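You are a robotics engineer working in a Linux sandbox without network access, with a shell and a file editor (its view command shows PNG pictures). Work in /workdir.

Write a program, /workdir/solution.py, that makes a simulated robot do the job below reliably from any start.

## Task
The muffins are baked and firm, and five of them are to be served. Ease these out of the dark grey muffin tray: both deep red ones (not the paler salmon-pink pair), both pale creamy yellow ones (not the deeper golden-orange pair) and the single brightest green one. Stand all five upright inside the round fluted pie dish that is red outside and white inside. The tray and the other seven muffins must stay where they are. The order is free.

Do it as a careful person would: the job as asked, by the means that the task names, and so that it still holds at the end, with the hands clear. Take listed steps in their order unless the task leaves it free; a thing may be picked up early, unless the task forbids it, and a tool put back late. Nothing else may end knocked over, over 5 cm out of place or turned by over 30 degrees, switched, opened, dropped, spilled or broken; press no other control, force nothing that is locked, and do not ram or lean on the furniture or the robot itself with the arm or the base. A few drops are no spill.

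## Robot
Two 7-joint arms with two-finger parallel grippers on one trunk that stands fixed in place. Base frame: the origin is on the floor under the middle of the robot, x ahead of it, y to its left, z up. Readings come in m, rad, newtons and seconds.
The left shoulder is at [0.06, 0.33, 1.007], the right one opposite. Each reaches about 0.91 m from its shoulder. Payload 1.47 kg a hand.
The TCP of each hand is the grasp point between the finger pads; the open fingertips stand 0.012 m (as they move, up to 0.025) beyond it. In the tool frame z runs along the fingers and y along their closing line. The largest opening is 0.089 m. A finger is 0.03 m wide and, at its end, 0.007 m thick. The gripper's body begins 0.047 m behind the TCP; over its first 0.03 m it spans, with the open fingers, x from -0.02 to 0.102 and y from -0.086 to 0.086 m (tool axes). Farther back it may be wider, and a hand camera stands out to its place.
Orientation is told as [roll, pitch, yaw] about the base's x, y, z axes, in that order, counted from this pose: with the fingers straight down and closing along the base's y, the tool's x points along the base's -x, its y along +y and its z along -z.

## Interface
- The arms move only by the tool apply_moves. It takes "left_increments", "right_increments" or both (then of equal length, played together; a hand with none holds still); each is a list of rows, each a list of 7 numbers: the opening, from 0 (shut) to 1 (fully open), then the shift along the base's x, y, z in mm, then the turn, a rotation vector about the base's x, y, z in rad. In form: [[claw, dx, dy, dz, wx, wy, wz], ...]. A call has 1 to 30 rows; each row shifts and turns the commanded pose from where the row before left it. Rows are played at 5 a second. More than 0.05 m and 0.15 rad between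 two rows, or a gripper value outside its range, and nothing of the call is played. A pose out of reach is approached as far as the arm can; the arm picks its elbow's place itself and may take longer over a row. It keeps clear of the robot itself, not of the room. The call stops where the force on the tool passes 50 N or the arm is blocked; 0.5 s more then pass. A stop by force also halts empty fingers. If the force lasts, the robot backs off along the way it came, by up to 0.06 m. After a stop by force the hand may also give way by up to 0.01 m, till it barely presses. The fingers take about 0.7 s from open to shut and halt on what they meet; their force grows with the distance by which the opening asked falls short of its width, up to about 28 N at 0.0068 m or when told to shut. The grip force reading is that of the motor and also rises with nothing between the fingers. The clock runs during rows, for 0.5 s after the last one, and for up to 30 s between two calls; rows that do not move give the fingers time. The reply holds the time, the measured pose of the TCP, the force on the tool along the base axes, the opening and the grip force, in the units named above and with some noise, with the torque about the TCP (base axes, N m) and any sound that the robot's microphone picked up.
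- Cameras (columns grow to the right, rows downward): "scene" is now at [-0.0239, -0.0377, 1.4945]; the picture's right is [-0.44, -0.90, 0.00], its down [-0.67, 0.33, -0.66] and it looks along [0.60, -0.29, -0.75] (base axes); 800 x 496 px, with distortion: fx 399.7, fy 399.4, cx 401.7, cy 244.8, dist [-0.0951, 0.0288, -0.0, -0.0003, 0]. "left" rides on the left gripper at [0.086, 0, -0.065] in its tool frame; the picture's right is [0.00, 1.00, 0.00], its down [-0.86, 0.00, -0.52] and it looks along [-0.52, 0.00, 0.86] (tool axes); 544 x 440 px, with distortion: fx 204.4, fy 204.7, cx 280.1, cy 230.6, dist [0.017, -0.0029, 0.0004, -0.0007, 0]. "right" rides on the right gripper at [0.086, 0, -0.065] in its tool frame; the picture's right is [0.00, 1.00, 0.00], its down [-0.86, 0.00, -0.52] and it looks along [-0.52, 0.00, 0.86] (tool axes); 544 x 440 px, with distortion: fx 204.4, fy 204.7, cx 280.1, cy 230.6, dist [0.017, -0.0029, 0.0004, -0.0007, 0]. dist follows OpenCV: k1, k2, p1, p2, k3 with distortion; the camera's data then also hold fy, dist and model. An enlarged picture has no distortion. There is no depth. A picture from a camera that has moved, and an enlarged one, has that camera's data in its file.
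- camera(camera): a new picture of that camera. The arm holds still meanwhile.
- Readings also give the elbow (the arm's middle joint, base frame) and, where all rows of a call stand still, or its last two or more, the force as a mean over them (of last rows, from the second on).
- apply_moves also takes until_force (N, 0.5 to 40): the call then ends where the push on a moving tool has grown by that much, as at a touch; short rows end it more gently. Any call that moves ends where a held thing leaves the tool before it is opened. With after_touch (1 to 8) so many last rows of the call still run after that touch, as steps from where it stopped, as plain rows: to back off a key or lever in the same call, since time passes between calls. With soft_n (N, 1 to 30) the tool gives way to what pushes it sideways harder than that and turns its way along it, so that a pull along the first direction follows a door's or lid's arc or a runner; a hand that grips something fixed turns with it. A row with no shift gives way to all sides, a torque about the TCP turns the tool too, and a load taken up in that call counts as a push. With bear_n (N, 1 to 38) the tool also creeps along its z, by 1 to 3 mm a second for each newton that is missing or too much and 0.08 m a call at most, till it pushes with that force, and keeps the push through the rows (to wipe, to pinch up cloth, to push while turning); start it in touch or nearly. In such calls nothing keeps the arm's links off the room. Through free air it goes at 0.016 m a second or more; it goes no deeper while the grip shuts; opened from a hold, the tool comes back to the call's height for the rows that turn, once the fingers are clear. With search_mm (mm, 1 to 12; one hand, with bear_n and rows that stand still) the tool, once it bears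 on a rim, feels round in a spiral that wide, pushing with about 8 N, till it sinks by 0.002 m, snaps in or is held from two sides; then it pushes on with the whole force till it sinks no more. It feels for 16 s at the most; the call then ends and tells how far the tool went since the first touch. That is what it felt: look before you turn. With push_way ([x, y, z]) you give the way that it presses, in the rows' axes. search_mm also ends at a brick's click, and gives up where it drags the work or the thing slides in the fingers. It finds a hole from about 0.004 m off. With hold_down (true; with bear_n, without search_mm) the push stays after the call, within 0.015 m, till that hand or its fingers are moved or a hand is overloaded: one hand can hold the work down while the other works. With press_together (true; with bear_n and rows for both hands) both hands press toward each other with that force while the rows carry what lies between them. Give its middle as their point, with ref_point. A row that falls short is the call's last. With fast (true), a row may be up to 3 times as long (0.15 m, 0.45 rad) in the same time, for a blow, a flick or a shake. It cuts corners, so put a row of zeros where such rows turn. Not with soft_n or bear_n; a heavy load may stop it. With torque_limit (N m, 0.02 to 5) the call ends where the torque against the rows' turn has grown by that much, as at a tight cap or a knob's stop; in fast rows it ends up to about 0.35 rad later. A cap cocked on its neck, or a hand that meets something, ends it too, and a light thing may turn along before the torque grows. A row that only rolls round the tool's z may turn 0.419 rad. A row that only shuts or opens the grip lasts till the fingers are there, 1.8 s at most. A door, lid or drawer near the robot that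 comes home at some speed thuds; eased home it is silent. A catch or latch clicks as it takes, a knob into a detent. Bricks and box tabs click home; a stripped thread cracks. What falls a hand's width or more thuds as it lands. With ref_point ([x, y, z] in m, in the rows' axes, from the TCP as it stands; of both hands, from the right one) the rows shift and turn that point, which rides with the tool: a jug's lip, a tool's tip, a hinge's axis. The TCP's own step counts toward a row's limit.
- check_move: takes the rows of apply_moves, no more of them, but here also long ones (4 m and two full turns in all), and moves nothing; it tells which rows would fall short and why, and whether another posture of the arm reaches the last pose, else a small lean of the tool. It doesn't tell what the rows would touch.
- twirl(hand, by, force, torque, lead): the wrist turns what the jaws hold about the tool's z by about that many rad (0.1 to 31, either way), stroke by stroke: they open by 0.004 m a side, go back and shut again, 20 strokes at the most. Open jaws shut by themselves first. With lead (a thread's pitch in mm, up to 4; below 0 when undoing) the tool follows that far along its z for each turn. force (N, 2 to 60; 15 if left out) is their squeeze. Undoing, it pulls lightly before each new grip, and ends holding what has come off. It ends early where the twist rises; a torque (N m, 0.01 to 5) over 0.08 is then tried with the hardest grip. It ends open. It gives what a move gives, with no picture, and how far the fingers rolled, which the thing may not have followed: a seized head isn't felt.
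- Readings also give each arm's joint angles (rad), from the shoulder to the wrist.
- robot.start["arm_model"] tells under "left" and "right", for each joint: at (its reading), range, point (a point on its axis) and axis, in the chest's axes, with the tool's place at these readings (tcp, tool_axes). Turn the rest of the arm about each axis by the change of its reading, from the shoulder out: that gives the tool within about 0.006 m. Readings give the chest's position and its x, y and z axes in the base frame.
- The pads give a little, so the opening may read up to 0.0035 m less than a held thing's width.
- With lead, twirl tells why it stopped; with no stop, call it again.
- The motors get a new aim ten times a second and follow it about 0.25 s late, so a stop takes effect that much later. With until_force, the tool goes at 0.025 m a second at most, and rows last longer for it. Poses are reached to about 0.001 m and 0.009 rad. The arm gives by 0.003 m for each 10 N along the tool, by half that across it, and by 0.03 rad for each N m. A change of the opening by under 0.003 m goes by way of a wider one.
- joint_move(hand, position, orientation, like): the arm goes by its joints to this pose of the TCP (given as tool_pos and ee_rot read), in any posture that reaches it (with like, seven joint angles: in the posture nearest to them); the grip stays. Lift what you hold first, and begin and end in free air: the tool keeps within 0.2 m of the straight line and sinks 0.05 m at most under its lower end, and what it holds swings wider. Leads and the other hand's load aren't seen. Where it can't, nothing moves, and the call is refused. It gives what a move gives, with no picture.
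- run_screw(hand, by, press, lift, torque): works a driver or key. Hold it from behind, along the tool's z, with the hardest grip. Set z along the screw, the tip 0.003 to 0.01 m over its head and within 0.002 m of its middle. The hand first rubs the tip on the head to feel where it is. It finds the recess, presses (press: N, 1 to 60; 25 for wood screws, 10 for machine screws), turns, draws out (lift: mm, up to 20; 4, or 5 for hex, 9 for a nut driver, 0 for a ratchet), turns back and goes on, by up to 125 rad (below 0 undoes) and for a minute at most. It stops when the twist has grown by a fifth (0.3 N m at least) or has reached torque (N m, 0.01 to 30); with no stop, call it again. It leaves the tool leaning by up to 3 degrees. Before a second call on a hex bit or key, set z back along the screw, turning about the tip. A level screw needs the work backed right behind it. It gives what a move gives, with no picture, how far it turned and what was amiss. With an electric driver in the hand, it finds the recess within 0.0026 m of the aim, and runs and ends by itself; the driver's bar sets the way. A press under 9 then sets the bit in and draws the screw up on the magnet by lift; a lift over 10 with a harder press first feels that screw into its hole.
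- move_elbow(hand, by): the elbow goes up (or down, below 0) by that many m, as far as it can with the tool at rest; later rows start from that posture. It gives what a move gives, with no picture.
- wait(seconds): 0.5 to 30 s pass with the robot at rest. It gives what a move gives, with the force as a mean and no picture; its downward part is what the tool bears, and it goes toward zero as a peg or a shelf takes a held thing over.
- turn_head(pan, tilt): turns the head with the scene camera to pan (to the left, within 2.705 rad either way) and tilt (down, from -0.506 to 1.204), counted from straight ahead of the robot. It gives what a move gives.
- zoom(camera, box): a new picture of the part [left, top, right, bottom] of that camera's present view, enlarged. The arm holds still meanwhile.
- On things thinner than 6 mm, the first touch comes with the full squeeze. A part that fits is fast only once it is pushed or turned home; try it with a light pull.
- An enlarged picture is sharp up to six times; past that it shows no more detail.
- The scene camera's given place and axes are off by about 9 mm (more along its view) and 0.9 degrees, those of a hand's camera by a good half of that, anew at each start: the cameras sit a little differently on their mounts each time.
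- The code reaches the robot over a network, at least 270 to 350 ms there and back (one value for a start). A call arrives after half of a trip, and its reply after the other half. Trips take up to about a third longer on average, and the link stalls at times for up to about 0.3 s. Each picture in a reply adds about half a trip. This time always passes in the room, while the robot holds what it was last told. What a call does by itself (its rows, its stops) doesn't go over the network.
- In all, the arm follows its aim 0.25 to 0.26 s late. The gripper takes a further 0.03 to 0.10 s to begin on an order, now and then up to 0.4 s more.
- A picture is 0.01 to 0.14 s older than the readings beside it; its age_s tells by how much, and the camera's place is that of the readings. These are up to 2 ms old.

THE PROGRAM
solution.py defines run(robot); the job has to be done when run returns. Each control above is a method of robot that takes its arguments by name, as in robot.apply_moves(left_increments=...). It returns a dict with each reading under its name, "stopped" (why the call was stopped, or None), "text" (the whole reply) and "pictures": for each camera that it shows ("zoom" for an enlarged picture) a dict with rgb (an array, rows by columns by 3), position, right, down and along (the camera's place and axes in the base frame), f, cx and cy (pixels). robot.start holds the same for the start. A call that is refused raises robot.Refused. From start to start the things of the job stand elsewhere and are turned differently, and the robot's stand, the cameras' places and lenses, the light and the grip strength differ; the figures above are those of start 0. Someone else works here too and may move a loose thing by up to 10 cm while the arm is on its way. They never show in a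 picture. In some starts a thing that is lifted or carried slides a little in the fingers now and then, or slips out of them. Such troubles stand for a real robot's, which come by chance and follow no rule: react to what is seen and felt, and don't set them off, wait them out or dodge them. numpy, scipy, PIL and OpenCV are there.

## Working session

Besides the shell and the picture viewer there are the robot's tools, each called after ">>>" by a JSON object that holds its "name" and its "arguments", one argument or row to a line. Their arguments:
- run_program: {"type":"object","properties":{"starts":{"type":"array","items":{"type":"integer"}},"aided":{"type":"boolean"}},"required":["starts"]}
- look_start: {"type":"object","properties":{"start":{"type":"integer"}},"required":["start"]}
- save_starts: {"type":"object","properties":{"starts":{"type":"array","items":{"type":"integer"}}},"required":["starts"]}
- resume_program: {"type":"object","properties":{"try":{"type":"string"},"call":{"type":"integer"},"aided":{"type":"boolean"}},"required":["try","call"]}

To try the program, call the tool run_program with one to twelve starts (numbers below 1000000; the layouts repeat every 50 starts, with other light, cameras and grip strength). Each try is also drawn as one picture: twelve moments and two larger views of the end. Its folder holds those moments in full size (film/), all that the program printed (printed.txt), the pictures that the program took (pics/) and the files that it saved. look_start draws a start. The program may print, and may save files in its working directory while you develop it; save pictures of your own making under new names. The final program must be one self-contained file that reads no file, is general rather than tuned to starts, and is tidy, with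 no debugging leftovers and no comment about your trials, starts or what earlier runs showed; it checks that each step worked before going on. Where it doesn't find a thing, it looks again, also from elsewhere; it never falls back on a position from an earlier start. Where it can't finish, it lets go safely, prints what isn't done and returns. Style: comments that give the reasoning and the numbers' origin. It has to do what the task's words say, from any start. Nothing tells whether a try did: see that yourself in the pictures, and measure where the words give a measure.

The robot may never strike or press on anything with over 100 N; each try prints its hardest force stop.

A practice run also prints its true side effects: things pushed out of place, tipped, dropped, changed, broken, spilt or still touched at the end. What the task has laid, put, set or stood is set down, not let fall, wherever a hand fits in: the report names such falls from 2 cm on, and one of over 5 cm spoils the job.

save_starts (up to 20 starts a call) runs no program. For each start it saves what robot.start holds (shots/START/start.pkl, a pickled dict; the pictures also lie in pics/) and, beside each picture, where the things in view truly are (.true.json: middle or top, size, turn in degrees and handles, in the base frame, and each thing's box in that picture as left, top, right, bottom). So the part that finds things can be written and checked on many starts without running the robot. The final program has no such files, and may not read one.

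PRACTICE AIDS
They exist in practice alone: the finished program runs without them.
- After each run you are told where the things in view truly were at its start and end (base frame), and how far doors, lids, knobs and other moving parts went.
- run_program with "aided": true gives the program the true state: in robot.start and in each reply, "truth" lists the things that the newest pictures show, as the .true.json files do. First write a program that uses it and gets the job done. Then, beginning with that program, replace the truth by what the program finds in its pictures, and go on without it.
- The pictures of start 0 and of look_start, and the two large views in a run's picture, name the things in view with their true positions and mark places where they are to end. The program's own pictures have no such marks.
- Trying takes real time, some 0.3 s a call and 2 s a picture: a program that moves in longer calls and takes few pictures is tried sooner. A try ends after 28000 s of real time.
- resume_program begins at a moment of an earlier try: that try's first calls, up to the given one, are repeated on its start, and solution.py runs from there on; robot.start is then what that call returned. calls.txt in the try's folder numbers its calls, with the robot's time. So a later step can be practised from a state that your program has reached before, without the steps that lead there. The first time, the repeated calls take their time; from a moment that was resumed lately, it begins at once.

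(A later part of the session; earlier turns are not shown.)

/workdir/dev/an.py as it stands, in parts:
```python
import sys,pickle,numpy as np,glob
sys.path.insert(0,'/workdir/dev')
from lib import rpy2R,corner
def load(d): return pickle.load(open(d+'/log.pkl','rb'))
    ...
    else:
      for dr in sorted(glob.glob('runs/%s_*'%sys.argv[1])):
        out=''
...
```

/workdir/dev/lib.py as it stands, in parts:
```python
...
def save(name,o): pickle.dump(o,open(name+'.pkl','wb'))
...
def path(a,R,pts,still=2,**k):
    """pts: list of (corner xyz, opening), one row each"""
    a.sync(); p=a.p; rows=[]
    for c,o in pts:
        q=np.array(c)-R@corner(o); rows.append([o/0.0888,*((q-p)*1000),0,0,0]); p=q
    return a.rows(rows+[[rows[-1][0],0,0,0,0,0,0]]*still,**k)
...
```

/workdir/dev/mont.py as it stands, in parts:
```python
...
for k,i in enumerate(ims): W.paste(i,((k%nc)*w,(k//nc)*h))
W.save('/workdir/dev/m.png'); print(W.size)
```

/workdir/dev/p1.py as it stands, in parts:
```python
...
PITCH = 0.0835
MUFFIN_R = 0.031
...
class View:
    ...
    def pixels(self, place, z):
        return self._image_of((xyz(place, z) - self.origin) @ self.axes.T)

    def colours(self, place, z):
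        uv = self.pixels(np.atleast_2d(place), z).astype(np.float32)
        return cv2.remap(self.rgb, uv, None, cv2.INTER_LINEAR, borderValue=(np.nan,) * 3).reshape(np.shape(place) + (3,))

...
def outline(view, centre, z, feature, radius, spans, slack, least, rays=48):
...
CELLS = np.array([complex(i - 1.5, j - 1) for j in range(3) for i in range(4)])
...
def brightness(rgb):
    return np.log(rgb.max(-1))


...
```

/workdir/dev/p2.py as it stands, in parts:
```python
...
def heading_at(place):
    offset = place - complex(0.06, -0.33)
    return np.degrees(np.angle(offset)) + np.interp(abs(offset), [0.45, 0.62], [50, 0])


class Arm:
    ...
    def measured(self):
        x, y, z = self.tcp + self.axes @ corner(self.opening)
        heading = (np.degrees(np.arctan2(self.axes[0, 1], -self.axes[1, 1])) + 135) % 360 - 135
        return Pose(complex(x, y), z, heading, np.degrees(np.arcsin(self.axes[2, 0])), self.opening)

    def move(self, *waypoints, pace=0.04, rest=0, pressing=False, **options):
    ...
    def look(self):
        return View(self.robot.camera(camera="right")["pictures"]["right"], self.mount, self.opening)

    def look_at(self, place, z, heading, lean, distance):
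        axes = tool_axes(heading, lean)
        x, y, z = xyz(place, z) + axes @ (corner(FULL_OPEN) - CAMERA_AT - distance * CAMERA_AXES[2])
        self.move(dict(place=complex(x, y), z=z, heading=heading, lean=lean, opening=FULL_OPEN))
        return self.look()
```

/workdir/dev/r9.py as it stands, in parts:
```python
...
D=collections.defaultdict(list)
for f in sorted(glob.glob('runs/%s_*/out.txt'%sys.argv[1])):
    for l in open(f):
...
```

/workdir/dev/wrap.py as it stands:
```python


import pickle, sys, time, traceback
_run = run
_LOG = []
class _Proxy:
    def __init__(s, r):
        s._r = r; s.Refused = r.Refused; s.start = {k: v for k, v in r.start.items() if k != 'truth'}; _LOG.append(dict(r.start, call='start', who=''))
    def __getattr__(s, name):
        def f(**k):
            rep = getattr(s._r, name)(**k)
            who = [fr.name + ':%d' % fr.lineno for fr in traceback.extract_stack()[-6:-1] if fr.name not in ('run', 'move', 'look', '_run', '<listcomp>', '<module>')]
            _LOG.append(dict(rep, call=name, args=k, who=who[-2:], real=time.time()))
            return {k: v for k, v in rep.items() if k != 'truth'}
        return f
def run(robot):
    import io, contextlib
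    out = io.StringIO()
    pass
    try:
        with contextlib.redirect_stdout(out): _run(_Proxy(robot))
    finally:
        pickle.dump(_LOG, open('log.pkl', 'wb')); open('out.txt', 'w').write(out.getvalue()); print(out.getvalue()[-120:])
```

>>> {"name": "run_program", "arguments": {
  "starts": [1,2,4,5,9,13,15,19],
  "aided": true
}}

```text
start 1: the program ran to its end; ended at 167 s after 89 calls; force stops 0; side effects: none; picture: runs/018_start1/film.png
truly, at the start (base frame, m): bright green muffin middle [0.519, -0.322, 0.989]; pie dish top [0.466, -0.626, 0.947], turned 88.0 degrees; yellow muffin middle [0.519, -0.238, 0.989]; yellow muffin middle [0.519, -0.155, 0.989]; red muffin middle [0.436, -0.238, 0.989]; red muffin middle [0.436, -0.154, 0.988]; pink muffin middle [0.436, -0.322, 0.989]; muffin tin middle [0.519, -0.28, 0.982], turned -90.0 degrees; olive green muffin middle [0.603, -0.155, 0.989]; oven glove middle [0.519, -0.279, 0.954], turned 0.0 degrees; olive green muffin middle [0.603, -0.238, 0.989]; pink muffin middle [0.435, -0.404, 0.987]; cooker front right knob middle [0.477, -0.025, 0.825], turned to 0.0 degrees (shut 0.0, open 160.0)
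truly, at the end (base frame, m): bright green muffin middle [0.518, -0.323, 0.989]; yellow muffin middle [0.513, -0.237, 0.989]; yellow muffin middle [0.509, -0.153, 0.989]; red muffin middle [0.431, -0.242, 0.988]; red muffin middle [0.428, -0.157, 0.988]; muffin tin middle [0.516, -0.278, 0.982], turned -87.0 degrees; pink muffin middle [0.435, -0.324, 0.988]; olive green muffin middle [0.594, -0.149, 0.989]; olive green muffin middle [0.598, -0.232, 0.989]; oven glove middle [0.519, -0.279, 0.954], turned 0.0 degrees; orange muffin middle [0.602, -0.316, 0.989]; pink muffin middle [0.439, -0.406, 0.987]; pale green muffin middle [0.522, -0.406, 0.988]; orange muffin middle [0.606, -0.4, 0.989]; cooker front right knob middle [0.477, -0.025, 0.825], turned to 0.0 degrees (shut 0.0, open 160.0); cooker back right knob middle [0.477, 0.065, 0.825], turned to 0.0 degrees (shut 0.0, open 160.0)
truly, parts that move: cooker front right knob turns from 0 (shut) to 160 (open) degrees: 0 at the start, 0 to 0 on the way, 0 at the end; top drawer slides from 0 (shut) to 615 (open) mm: 0 at the start, 0 to 0 on the way, 0 at the end; cooker back right knob turns from 0 (shut) to 160 (open) degrees: 0 at the start, 0 to 0 on the way, 0 at the end
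 off 1
R p48x1 red_muffin head 50 z0 0.988 cz 0.9845 F 4.3 tilt 0 rel 38.3 up 0.000 g 0.0 cock 1 off 3
shut 0.0078 26.8

start 2: the program ran to its end; ended at 162 s after 83 calls; force stops 0; side effects: none; picture: runs/018_start2/film.png
truly, at the start (base frame, m): bright green muffin middle [0.519, -0.272, 0.989]; pie dish top [0.463, -0.586, 0.947], turned -178.0 degrees; yellow muffin middle [0.519, -0.188, 0.989]; yellow muffin middle [0.519, -0.105, 0.989]; red muffin middle [0.436, -0.188, 0.989]; red muffin middle [0.436, -0.104, 0.988]; pink muffin middle [0.436, -0.272, 0.989]; muffin tin middle [0.519, -0.23, 0.982], turned -90.0 degrees; olive green muffin middle [0.603, -0.104, 0.989]; oven glove middle [0.519, -0.228, 0.954], turned 0.0 degrees; olive green muffin middle [0.603, -0.188, 0.989]; pink muffin middle [0.435, -0.354, 0.987]; cooker front right knob middle [0.477, 0.025, 0.825], turned to 0.0 degrees (shut 0.0, open 160.0); cooker oven dial middle [0.477, 0.25, 0.825], turned to 0.0 degrees (shut 0.0, open 260.0); cooker back right knob middle [0.477, 0.115, 0.825], turned to 0.0 degrees (shut 0.0, open 160.0); orange muffin middle [0.603, -0.272, 0.989]
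truly, at the end (base frame, m): bright green muffin middle [0.517, -0.275, 0.989]; yellow muffin middle [0.518, -0.19, 0.989]; yellow muffin middle [0.521, -0.107, 0.989]; red muffin middle [0.437, -0.187, 0.989]; red muffin middle [0.438, -0.103, 0.988]; muffin tin middle [0.518, -0.231, 0.982], turned -91.0 degrees; pink muffin middle [0.434, -0.272, 0.989]; olive green muffin middle [0.607, -0.108, 0.989]; olive green muffin middle [0.604, -0.191, 0.989]; oven glove middle [0.519, -0.229, 0.954], turned 0.0 degrees; orange muffin middle [0.601, -0.276, 0.989]; pink muffin middle [0.432, -0.353, 0.987]; pale green muffin middle [0.514, -0.358, 0.988]; cooker front right knob middle [0.477, 0.025, 0.825], turned to 0.0 degrees (shut 0.0, open 160.0); orange muffin middle [0.598, -0.359, 0.989]; large burner cap middle [0.64, 0.107, 0.901], turned -90.0 degrees
truly, parts that move: cooker front right knob turns from 0 (shut) to 160 (open) degrees: 0 at the start, 0 to 0 on the way, 0 at the end; cooker oven dial turns from 0 (shut) to 260 (open) degrees: 0 at the start, 0 to 0 on the way, 0 at the end; cooker back right knob turns from 0 (shut) to 160 (open) degrees: 0 at the start, 0 to 0 on the way, 0 at the end; top drawer slides from 0 (shut) to 615 (open) mm: 0 at the start, 0 to 0 on the way, 0 at the end
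0.033 g 0.5 cock 6 off 1
R p46x1 red_muffin head 50 z0 0.988 cz 0.9848 F 4.7 tilt 0 rel 4.1 up 0.034 g 0.2 cock 4 off 1

start 4: the program ran to its end; ended at 168 s after 88 calls; force stops 0; side effects: none; picture: runs/018_start4/film.png
truly, at the start (base frame, m): bright green muffin middle [0.519, -0.372, 0.989]; pie dish top [0.496, -0.727, 0.947], turned 179.0 degrees; yellow muffin middle [0.519, -0.288, 0.989]; yellow muffin middle [0.519, -0.205, 0.989]; red muffin middle [0.436, -0.288, 0.989]; red muffin middle [0.436, -0.204, 0.988]; pink muffin middle [0.436, -0.372, 0.989]; muffin tin middle [0.519, -0.33, 0.982], turned -90.0 degrees; olive green muffin middle [0.603, -0.205, 0.989]; oven glove middle [0.519, -0.329, 0.954], turned 0.0 degrees; olive green muffin middle [0.603, -0.288, 0.989]; pink muffin middle [0.435, -0.454, 0.987]; cooker oven dial middle [0.477, 0.15, 0.825], turned to 0.0 degrees (shut 0.0, open 260.0); orange muffin middle [0.603, -0.372, 0.989]; pale green muffin middle [0.519, -0.455, 0.988]; cooker front right knob middle [0.477, -0.075, 0.825], turned to 0.0 degrees (shut 0.0, open 160.0)
truly, at the end (base frame, m): bright green muffin middle [0.517, -0.373, 0.989]; yellow muffin middle [0.515, -0.287, 0.989]; yellow muffin middle [0.519, -0.205, 0.989]; red muffin middle [0.434, -0.289, 0.988]; red muffin middle [0.432, -0.2, 0.988]; muffin tin middle [0.517, -0.328, 0.982], turned -90.0 degrees; olive green muffin middle [0.602, -0.203, 0.989]; pink muffin middle [0.434, -0.372, 0.989]; olive green muffin middle [0.602, -0.288, 0.989]; oven glove middle [0.519, -0.329, 0.954], turned 0.0 degrees; orange muffin middle [0.601, -0.372, 0.989]; pink muffin middle [0.432, -0.455, 0.987]; pale green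 muffin middle [0.516, -0.453, 0.988]; cooker front right knob middle [0.477, -0.075, 0.825], turned to 0.0 degrees (shut 0.0, open 160.0); orange muffin middle [0.6, -0.454, 0.989]; large burner cap middle [0.64, 0.007, 0.901], turned -90.0 degrees
truly, parts that move: cooker oven dial turns from 0 (shut) to 260 (open) degrees: 0 at the start, 0 to 0 on the way, 0 at the end; cooker front right knob turns from 0 (shut) to 160 (open) degrees: 0 at the start, 0 to 0 on the way, 0 at the end; top drawer slides from 0 (shut) to 615 (open) mm: 0 at the start, 0 to 0 on the way, 0 at the end; cooker back right knob turns from 0 (shut) to 160 (open) degrees: 0 at the start, 0 to 0 on the way, 0 at the end
8 off 2
R p48x2 red_muffin head 50 z0 0.988 cz 0.9857 F 3.6 tilt 0 rel 4.2 up 0.035 g 1.3 cock 5 off 1
shut 0.0088 20.4

start 5: the program ran to its end; ended at 155 s after 82 calls; force stops 0; side effects: none; picture: runs/018_start5/film.png
truly, at the start (base frame, m): bright green muffin middle [0.569, -0.322, 0.989]; pie dish top [0.533, -0.668, 0.947], turned -178.0 degrees; yellow muffin middle [0.569, -0.238, 0.989]; yellow muffin middle [0.569, -0.155, 0.989]; red muffin middle [0.486, -0.238, 0.989]; red muffin middle [0.486, -0.154, 0.988]; pink muffin middle [0.486, -0.322, 0.989]; muffin tin middle [0.569, -0.28, 0.982], turned -90.0 degrees; oven glove middle [0.569, -0.279, 0.954], turned 0.0 degrees; pink muffin middle [0.485, -0.404, 0.987]; olive green muffin middle [0.653, -0.155, 0.989]; olive green muffin middle [0.653, -0.238, 0.989]; pale green muffin middle [0.569, -0.405, 0.988]; orange muffin middle [0.653, -0.322, 0.989]; cooker front right knob middle [0.527, -0.025, 0.825], turned to 0.0 degrees (shut 0.0, open 160.0)
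truly, at the end (base frame, m): bright green muffin middle [0.567, -0.322, 0.989]; yellow muffin middle [0.569, -0.24, 0.989]; yellow muffin middle [0.571, -0.157, 0.989]; red muffin middle [0.485, -0.24, 0.988]; red muffin middle [0.487, -0.152, 0.988]; muffin tin middle [0.568, -0.281, 0.982], turned -91.0 degrees; pink muffin middle [0.485, -0.324, 0.988]; olive green muffin middle [0.655, -0.157, 0.989]; olive green muffin middle [0.653, -0.24, 0.989]; oven glove middle [0.569, -0.279, 0.954], turned 0.0 degrees; orange muffin middle [0.652, -0.324, 0.989]; pink muffin middle [0.483, -0.405, 0.987]; pale green muffin middle [0.568, -0.405, 0.988]; cooker front right knob middle [0.527, -0.025, 0.825], turned to 0.0 degrees (shut 0.0, open 160.0); orange muffin middle [0.651, -0.407, 0.989]; large burner cap middle [0.69, 0.057, 0.901], turned -90.0 degrees
truly, parts that move: cooker front right knob turns from 0 (shut) to 160 (open) degrees: 0 at the start, 0 to 0 on the way, 0 at the end; top drawer slides from 0 (shut) to 615 (open) mm: 0 at the start, 0 to 0 on the way, 0 at the end; cooker back right knob turns from 0 (shut) to 160 (open) degrees: 0 at the start, 0 to 0 on the way, 0 at the end
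0.036 g 2.0 cock 9 off 2
R p44x2 red_muffin head 50 z0 0.988 cz 0.9837 F 3.5 tilt 0 rel 0.5 up 0.039 g 2.1 cock 7 off 0

start 9: the program ran to its end; ended at 171 s after 91 calls; force stops 0; side effects: none; picture: runs/018_start9/film.png
truly, at the start (base frame, m): bright green muffin middle [0.519, -0.322, 0.989]; pie dish top [0.488, -0.764, 0.947], turned 2.0 degrees; yellow muffin middle [0.519, -0.238, 0.989]; yellow muffin middle [0.519, -0.155, 0.989]; red muffin middle [0.436, -0.238, 0.989]; red muffin middle [0.436, -0.154, 0.988]; pink muffin middle [0.436, -0.322, 0.989]; muffin tin middle [0.519, -0.28, 0.982], turned -90.0 degrees; olive green muffin middle [0.603, -0.154, 0.989]; olive green muffin middle [0.603, -0.238, 0.989]; oven glove middle [0.519, -0.278, 0.954], turned 0.0 degrees; pink muffin middle [0.435, -0.404, 0.987]; cooker oven dial middle [0.477, 0.2, 0.825], turned to 0.0 degrees (shut 0.0, open 260.0); cooker back right knob middle [0.477, 0.065, 0.825], turned to 0.0 degrees (shut 0.0, open 160.0); orange muffin middle [0.603, -0.322, 0.989]; large burner cap middle [0.64, 0.057, 0.901], turned -90.0 degrees
truly, at the end (base frame, m): bright green muffin middle [0.518, -0.324, 0.989]; yellow muffin middle [0.518, -0.238, 0.989]; yellow muffin middle [0.516, -0.156, 0.989]; red muffin middle [0.434, -0.241, 0.989]; red muffin middle [0.434, -0.156, 0.988]; muffin tin middle [0.518, -0.281, 0.982], turned -90.0 degrees; pink muffin middle [0.436, -0.324, 0.989]; olive green muffin middle [0.601, -0.153, 0.989]; olive green muffin middle [0.602, -0.236, 0.989]; oven glove middle [0.519, -0.279, 0.954], turned 0.0 degrees; orange muffin middle [0.602, -0.32, 0.989]; pink muffin middle [0.437, -0.406, 0.987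]; pale green muffin middle [0.521, -0.407, 0.988]; orange muffin middle [0.603, -0.405, 0.989]; cooker front right knob middle [0.477, -0.025, 0.825], turned to 0.0 degrees (shut 0.0, open 160.0); large burner cap middle [0.64, 0.057, 0.901], turned -90.0 degrees
truly, parts that move: cooker oven dial turns from 0 (shut) to 260 (open) degrees: 0 at the start, 0 to 0 on the way, 0 at the end; cooker back right knob turns from 0 (shut) to 160 (open) degrees: 0 at the start, 0 to 0 on the way, 0 at the end; top drawer slides from 0 (shut) to 615 (open) mm: 0 at the start, 0 to 0 on the way, 0 at the end; cooker front right knob turns from 0 (shut) to 160 (open) degrees: 0 at the start, 0 to 0 on the way, 0 at the end
8 off 1
R p48x2 red_muffin head 50 z0 0.988 cz 0.9854 F 3.2 tilt 0 rel 4.7 up 0.034 g 1.2 cock 2 off 2
shut 0.0086 23.6

start 13: the program ran to its end; ended at 156 s after 83 calls; force stops 0; side effects: none; picture: runs/018_start13/film.png
truly, at the start (base frame, m): bright green muffin middle [0.569, -0.272, 0.989]; pie dish top [0.514, -0.581, 0.947], turned 179.0 degrees; yellow muffin middle [0.569, -0.188, 0.989]; yellow muffin middle [0.569, -0.105, 0.989]; red muffin middle [0.486, -0.188, 0.989]; red muffin middle [0.486, -0.104, 0.988]; pink muffin middle [0.486, -0.272, 0.989]; muffin tin middle [0.569, -0.23, 0.982], turned -90.0 degrees; pink muffin middle [0.485, -0.354, 0.987]; oven glove middle [0.569, -0.228, 0.954], turned 0.0 degrees; olive green muffin middle [0.653, -0.104, 0.989]
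truly, at the end (base frame, m): bright green muffin middle [0.565, -0.272, 0.989]; yellow muffin middle [0.567, -0.187, 0.989]; yellow muffin middle [0.568, -0.105, 0.989]; red muffin middle [0.486, -0.187, 0.989]; red muffin middle [0.485, -0.103, 0.988]; muffin tin middle [0.567, -0.229, 0.982], turned -91.0 degrees; pink muffin middle [0.483, -0.27, 0.989]; olive green muffin middle [0.653, -0.105, 0.989]; olive green muffin middle [0.652, -0.188, 0.989]; oven glove middle [0.569, -0.228, 0.954], turned 0.0 degrees; orange muffin middle [0.651, -0.272, 0.989]; pink muffin middle [0.482, -0.352, 0.987]; pale green muffin middle [0.568, -0.355, 0.988]; cooker front right knob middle [0.527, 0.025, 0.825], turned to 0.0 degrees (shut 0.0, open 160.0); orange muffin middle [0.65, -0.356, 0.989]; large burner cap middle [0.69, 0.107, 0.901], turned -90.0 degrees
truly, parts that move: top drawer slides from 0 (shut) to 615 (open) mm: 0 at the start, 0 to 0 on the way, 0 at the end; cooker front right knob turns from 0 (shut) to 160 (open) degrees: 0 at the start, 0 to 0 on the way, 0 at the end; cooker back right knob turns from 0 (shut) to 160 (open) degrees: 0 at the start, 0 to 0 on the way, 0 at the end
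0.033 g 0.3 cock 4 off 2
R p46x1 red_muffin head 50 z0 0.988 cz 0.9857 F 3.9 tilt 0 rel 5.2 up 0.034 g 1.1 cock 2 off 1

start 15: the program ran to its end; ended at 177 s after 89 calls; force stops 0; side effects: none; picture: runs/018_start15/film.png
truly, at the start (base frame, m): bright green muffin middle [0.569, -0.322, 0.989]; pie dish top [0.533, -0.817, 0.947], turned -83.0 degrees; yellow muffin middle [0.569, -0.238, 0.989]; yellow muffin middle [0.569, -0.155, 0.989]; red muffin middle [0.486, -0.238, 0.989]; red muffin middle [0.486, -0.154, 0.988]; pink muffin middle [0.486, -0.322, 0.989]; muffin tin middle [0.569, -0.28, 0.982], turned -90.0 degrees; olive green muffin middle [0.653, -0.155, 0.989]; oven glove middle [0.569, -0.279, 0.954], turned 0.0 degrees; olive green muffin middle [0.653, -0.238, 0.989]; pink muffin middle [0.485, -0.404, 0.987]; orange muffin middle [0.653, -0.322, 0.989]; pale green muffin middle [0.569, -0.405, 0.988]; cooker front right knob middle [0.527, -0.025, 0.825], turned to 0.0 degrees (shut 0.0, open 160.0); cooker back right knob middle [0.527, 0.065, 0.825], turned to 0.0 degrees (shut 0.0, open 160.0)
truly, at the end (base frame, m): bright green muffin middle [0.565, -0.324, 0.989]; yellow muffin middle [0.568, -0.239, 0.989]; yellow muffin middle [0.572, -0.155, 0.989]; red muffin middle [0.486, -0.237, 0.989]; red muffin middle [0.49, -0.152, 0.988]; muffin tin middle [0.568, -0.28, 0.982], turned -92.0 degrees; pink muffin middle [0.483, -0.321, 0.989]; olive green muffin middle [0.658, -0.159, 0.989]; olive green muffin middle [0.655, -0.243, 0.989]; oven glove middle [0.569, -0.279, 0.954], turned 0.0 degrees; orange muffin middle [0.651, -0.327, 0.989]; pink muffin middle [0.48, -0.402, 0.987]; pale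 green muffin middle [0.563, -0.405, 0.988]; cooker front right knob middle [0.527, -0.025, 0.825], turned to 0.0 degrees (shut 0.0, open 160.0); orange muffin middle [0.648, -0.408, 0.989]; large burner cap middle [0.69, 0.057, 0.901], turned -90.0 degrees
truly, parts that move: cooker front right knob turns from 0 (shut) to 160 (open) degrees: 0 at the start, 0 to 0 on the way, 0 at the end; cooker back right knob turns from 0 (shut) to 160 (open) degrees: 0 at the start, 0 to 0 on the way, 0 at the end; top drawer slides from 0 (shut) to 615 (open) mm: 0 at the start, 0 to 0 on the way, 0 at the end
 6 off 1
R p46x1 red_muffin head 50 z0 0.988 cz 0.9845 F 4.8 tilt 0 rel 4.4 up 0.034 g 0.6 cock 2 off 1
shut 0.009 22.9

start 19: the program ran to its end; ended at 165 s after 89 calls; force stops 0; side effects: none; picture: runs/018_start19/film.png
truly, at the start (base frame, m): bright green muffin middle [0.519, -0.322, 0.989]; pie dish top [0.471, -0.694, 0.947], turned -8.0 degrees; yellow muffin middle [0.519, -0.238, 0.989]; yellow muffin middle [0.519, -0.155, 0.989]; red muffin middle [0.436, -0.238, 0.989]; red muffin middle [0.436, -0.154, 0.988]; pink muffin middle [0.436, -0.322, 0.989]; muffin tin middle [0.519, -0.28, 0.982], turned -90.0 degrees; olive green muffin middle [0.603, -0.155, 0.989]; olive green muffin middle [0.603, -0.238, 0.989]; oven glove middle [0.519, -0.279, 0.954], turned 0.0 degrees; pink muffin middle [0.435, -0.404, 0.987]; orange muffin middle [0.603, -0.322, 0.989]; pale green muffin middle [0.519, -0.405, 0.988]; cooker front right knob middle [0.477, -0.025, 0.825], turned to 0.0 degrees (shut 0.0, open 160.0); cooker oven dial middle [0.477, 0.2, 0.825], turned to 0.0 degrees (shut 0.0, open 260.0)
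truly, at the end (base frame, m): bright green muffin middle [0.518, -0.321, 0.989]; yellow muffin middle [0.516, -0.236, 0.989]; yellow muffin middle [0.513, -0.155, 0.989]; red muffin middle [0.431, -0.24, 0.989]; red muffin middle [0.428, -0.156, 0.988]; muffin tin middle [0.516, -0.28, 0.982], turned -88.0 degrees; pink muffin middle [0.433, -0.325, 0.989]; olive green muffin middle [0.596, -0.151, 0.989]; olive green muffin middle [0.599, -0.234, 0.989]; oven glove middle [0.519, -0.279, 0.954], turned 0.0 degrees; orange muffin middle [0.603, -0.318, 0.989]; pink muffin middle [0.437, -0.407, 0.987]; pale green muffin middle [0.523, -0.405, 0.988]; cooker front right knob middle [0.477, -0.025, 0.825], turned to 0.0 degrees (shut 0.0, open 160.0); orange muffin middle [0.606, -0.403, 0.989]; large burner cap middle [0.64, 0.057, 0.901], turned -90.0 degrees
truly, parts that move: cooker front right knob turns from 0 (shut) to 160 (open) degrees: 0 at the start, 0 to 0 on the way, 0 at the end; cooker oven dial turns from 0 (shut) to 260 (open) degrees: 0 at the start, 0 to 0 on the way, 0 at the end; top drawer slides from 0 (shut) to 615 (open) mm: 0 at the start, 0 to 0 on the way, 0 at the end; cooker back right knob turns from 0 (shut) to 160 (open) degrees: 0 at the start, 0 to 0 on the way, 0 at the end
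 off 0
R p46x1 red_muffin head 50 z0 0.988 cz 0.9844 F 4.7 tilt 0 rel 4.3 up 0.034 g 1.0 cock 13 off 2
shut 0.0079 23.4
```

```bash
cd /workdir; cat > dev/r12.py <<'E'
import sys,glob,collections; sys.path.insert(0,'/workdir/dev')
from an import *
exec(open('/workdir/dev/p1.py').read())
from PIL import Image
D=collections.defaultdict(list); tiles=collections.defaultdict(list)
def prof(d):
    pic=d['pictures']['zoom']; v=View(pic)
    f=outline(v,d['place'],0.9955,brightness,MUFFIN_R,(0.012,0.007),0.0012,0.0)
    c=f[0] if f else d['place']
    e=np.exp(1j*np.radians(d['head']))
    P=c+e*(-np.linspace(-0.042,0.042,170)[:,None]-1j*np.linspace(-0.042,0.042,170)[None,:])
    img=np.nan_to_num(v.colours(P,0.9955))
    radii=np.linspace(0.008,0.036,113); out=[]
    for a in (90,-90,0,180):
        rays=e*np.exp(1j*np.radians(a+np.linspace(-8,8,9)))
        p=brightness(v.colours(c+rays[:,None]*radii,0.9955))
        g=-gaussian_filter1d(p,2,axis=1,order=1)
        out.append(np.median(radii[np.nan_to_num(g).argmax(1)]))
    return np.array([out[0]+out[1],out[2]+out[3]])*1000,img
for dr in sorted(glob.glob('runs/%s_*'%sys.argv[1])):
    L=load(dr); R={l.split()[1]:l.split() for l in open(dr+'/out.txt') if l.startswith('R ')}
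    S={d['tag']:d for d in L if 'tag' in d}
    for name,w in R.items():
        g=lambda k:float(w[w.index(k)+1])
        b,_=prof(S[name,'before']); a,img=prof(S[name,'after'])
        D[name].append((g('rel'),(b-a)[0],(b-a)[1],g('g'),b[0])); tiles[name].append(img)
    if ('shut','after') in S: tiles['shut'].append(prof(S['shut','after'])[1])
for k in sorted(D):
    a=np.array(D[k]); print(k,'rel',np.round(a[:,0]).astype(int),'dent',np.round(a[:,1],1),'med %.1f'%np.median(a[:,1]),'len %.1f'%np.median(a[:,2]),'w0 %.1f'%np.median(a[:,4]))
rows=[np.hstack((tiles[k]+[np.zeros((170,170,3))]*8)[:8]) for k in sorted(tiles)]
Image.fromarray(np.clip(np.vstack(rows),0,255).astype(np.uint8)).save('/workdir/dev/m.png')
E
python dev/r12.py 018
```

```text
p44x0 rel [5 4 4 4 4 4 5 4] dent [10.5  7.5  7.5  8.5  7.   8.5  9.5  8.2] med 8.4 len 0.2 w0 62.4
p44x2 rel [-1  0  0 -1  1  1  0  5] dent [ 9.  10.5  7.8  9.2  9.8  8.   8.3  7.8] med 8.6 len -0.2 w0 62.0
p46x1 rel [40  5  4  4  4  4  6  3] dent [3.2 7.  6.5 8.5 6.5 6.2 2.5 7. ] med 6.5 len 0.0 w0 61.9
p46x2 rel [ 4  4  2  1  4 39  1  5] dent [8.2 8.5 1.  7.3 6.2 4.5 6.5 7.7] med 6.9 len 0.1 w0 62.5
p48x1 rel [38 40  4  4  5 38 37 40] dent [7.5 5.  4.8 5.2 4.5 0.2 6.  3.5] med 4.9 len -0.1 w0 62.2
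p48x2 rel [ 2  5 37 39 39  4  4  5] dent [4.8 1.2 7.  3.5 4.3 6.2 6.  6.8] med 5.4 len -0.4 w0 61.8
p50x2 rel [ 3  5 37 39  4 39 40  3] dent [6.  3.8 4.5 4.8 4.  5.8 4.5 5.3] med 4.6 len 0.1 w0 62.8
p52x2 rel [41 39 39 40 37 37 37  4] dent [2.  3.8 2.  2.  2.5 1.2 3.5 3.5] med 2.2 len 0.1 w0 62.2
```

View /workdir/dev/m.png

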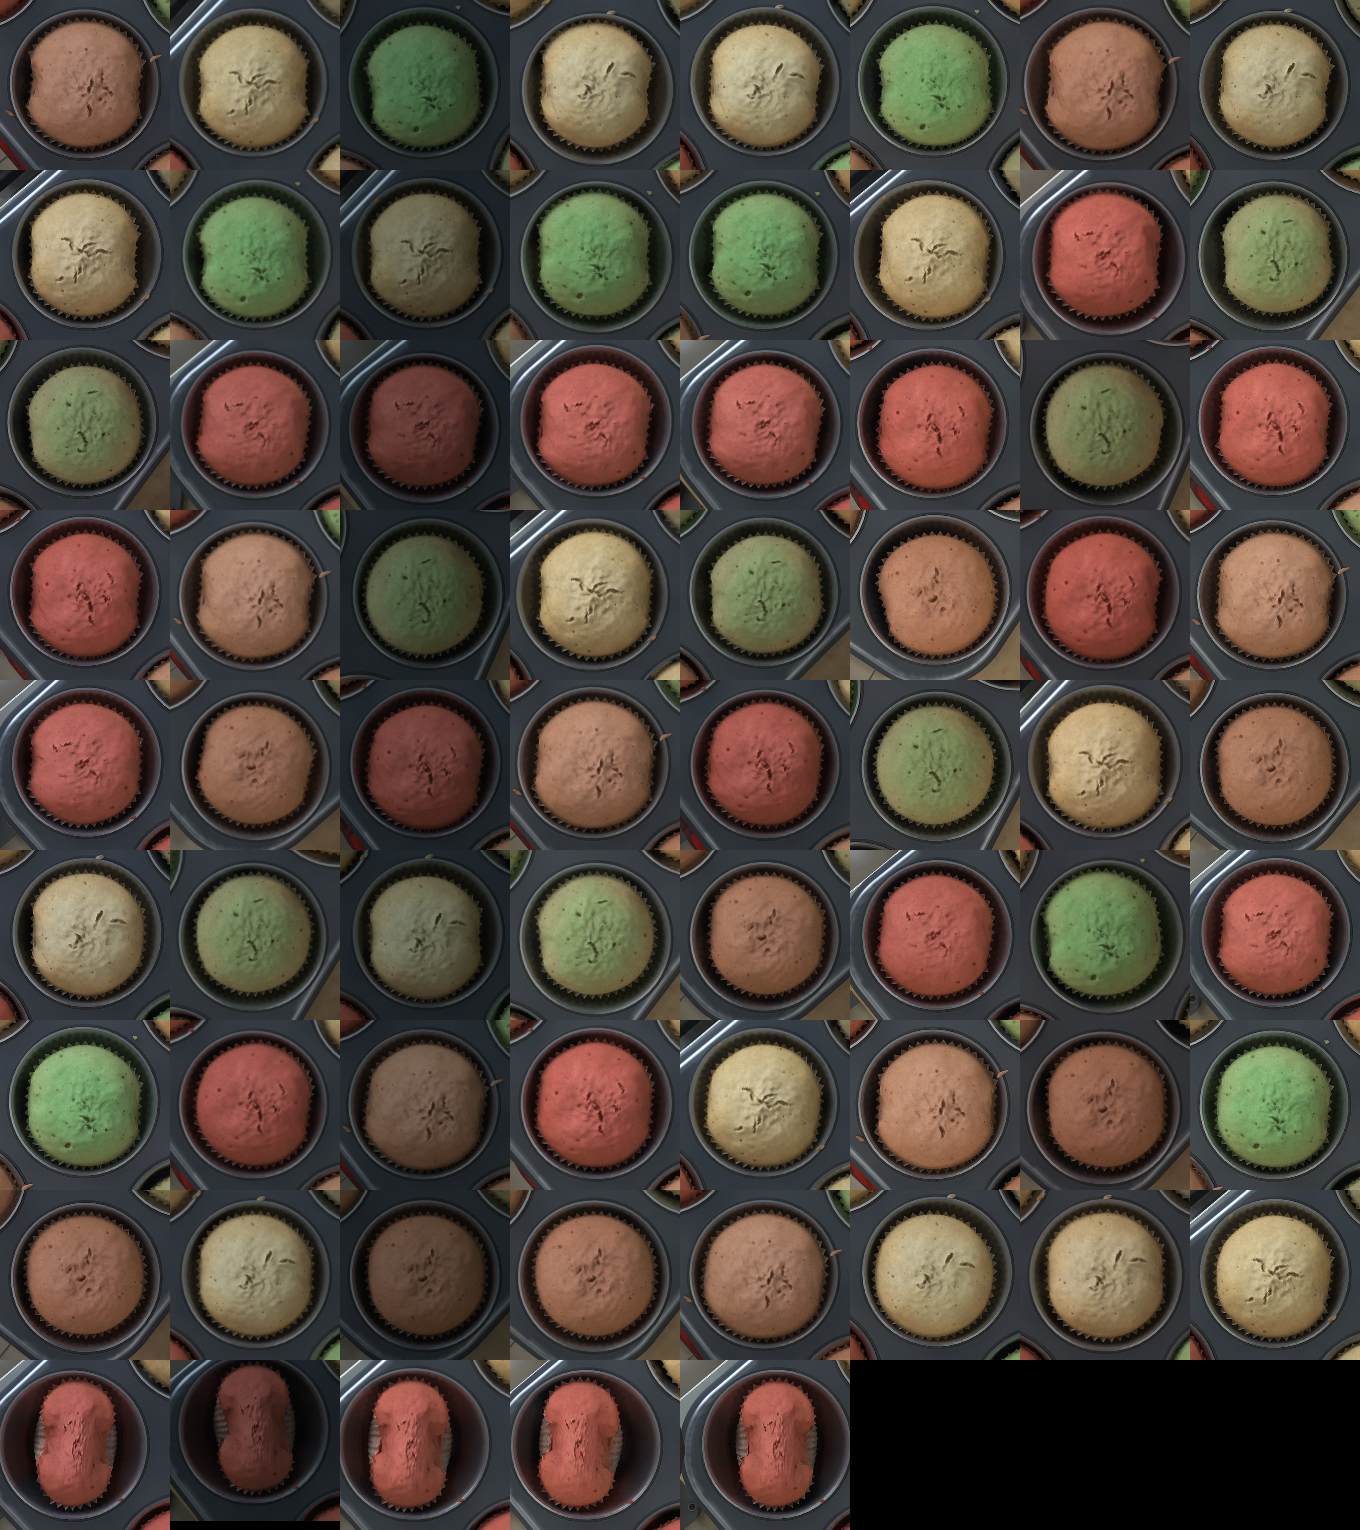

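```bash
cd /workdir; cat > dev/e13.py <<'E'


def rs(d, o, p): return [(d - 4, o)] * 3 + [(d - 2.5, (o + p) / 2), (d - 1.5, (o + p) / 2)] + [(d, p)] * 3
def seq(p, d): return [(1, 61), (2, 61), (3, 56.5), (3, 56.5), (6, 56.5), (8, p + 3.3), (10, p + 3.3), (d - 3, p + 3.3)] + [(d - 0.5, p)] * 3 + 2 * rs(d, p + 7.5, p)
VAR = {
 'L45s0o48': (45, 0, seq(48, 15)),
 'L45s5o48': (45, 5, seq(48, 15.5)),
 'L35s0o48': (35, 0, seq(48, 15.5)),
 'L35s3o48': (35, 3, seq(48, 15.5)),
 'L27s-3o48': (27, -3, seq(48, 15)),
 'L35s0o50': (35, 0, seq(50, 14)),
 'L45s-4o48': (45, -4, seq(48, 14.5)),
 'L55s5o48': (55, 5, seq(48, 14.5)),
}


def run(robot):
    arm = Arm(robot); top = 0.997
    last = lambda: _LOG[-1]
    def truth(name): return [t for t in last()['truth'] if t['name'].endswith(name)]
    tin = complex(*[t for t in _LOG[0]['truth'] if t['name'] == 'muffin tin'][0]['centre'][:2])
    arm.look_at(tin, top, 120, 15, 0.27)
    arm.look_at(tin, top, heading_at(tin), 31, 0.29)
    seed = int(_LOG[0]['left_tool_pos'][2] * 1e4)
    rng = np.random.default_rng(seed)
    cups = tin + CELLS[4:] * PITCH * 1j
    def shot(tag, place):
        v = arm.look(); u, w = v.pixels(np.array([place]), 0.9955)[0]
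        robot.zoom(camera='right', box=[int(u - 75), int(w - 60), int(u + 75), int(w + 60)])
        _LOG[-1]['tag'] = tag; _LOG[-1]['place'] = place; _LOG[-1]['head'] = arm.pose.heading
    for cup, name in zip(cups, rng.permutation(list(VAR))):
        lean, s, rows = VAR[name]
        muf = lambda: min(truth('muffin'), key=lambda t: abs(complex(*t['centre'][:2]) - cup))
        head = min(heading_at(cup), 50); e = np.exp(1j * np.radians(head))
        arm.move(dict(place=cup, z=top + 0.06, heading=head, lean=lean, opening=0.064))
        place = complex(*muf()['centre'][:2]); z0 = muf()['centre'][2]; kind = muf()['name']
        shot((name, 'before'), place)
        arm.move(dict(place=place + e * s / 1000, z=top + 0.004), pace=0.015, rest=1)
        ok = arm.move(*[dict(z=top - d / 1000, opening=o / 1000) for d, o in rows], pressing=True, until_force=15)
        m = arm.measured(); F = last()['right_wrist_force'][2]; tilt = truth('muffin tin')[0]['tilt']; cz = m.z
        rels = [(m.z - muf()['centre'][2]) * 1000]; gs = [arm.grip]
        for dz, rest in ((-0.006, 0), (0.002, 0), (0.014, 0), (0.030, 6)):
            arm.move(dict(z=top + dz, pace=0.006), rest=rest)
            rels.append((arm.measured().z - muf()['centre'][2]) * 1000); gs.append(arm.grip)
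        m = arm.measured(); up = muf()['centre'][2] - z0
        print('R %s %s head %.0f z0 %.3f cz %.4f F %.1f tilt %d rel %.1f up %.3f g %.1f' % (name, kind.replace(' ', '_'), head, z0, cz, F, tilt, rels[-1], up, arm.grip), 'cock %.0f off %.0f' % (np.ptp(np.array(muf()['corners'])[:, 2]) * 1000, abs(complex(*muf()['centre'][:2]) - m.place) * 1000), 'rels', ','.join('%.0f' % r for r in rels), 'gs', ','.join('%.1f' % r for r in gs))
        if up > 0.01: arm.move(dict(z=top - 0.003, pace=0.008))
        arm.move(dict(opening=0.06), {}, dict(z=top + 0.02, opening=0.064, pace=0.012), dict(z=top + 0.06))
        shot((name, 'after'), complex(*muf()['centre'][:2]))
    arm.move(dict(z=top + 0.1))
E
sed -i 's/print(out.getvalue()\[-120:\])/print(out.getvalue()[-60:])/' dev/wrap.py
cat dev/p1.py dev/p2.py dev/e13.py dev/wrap.py > solution.py; cat runs/018_*/out.txt | grep ^R | sort | awk '{print $2,$3,$9,$11,$13,$15,$19}' | column -t -c 200 | paste - - 
```

```text
bash: column: command not found
```

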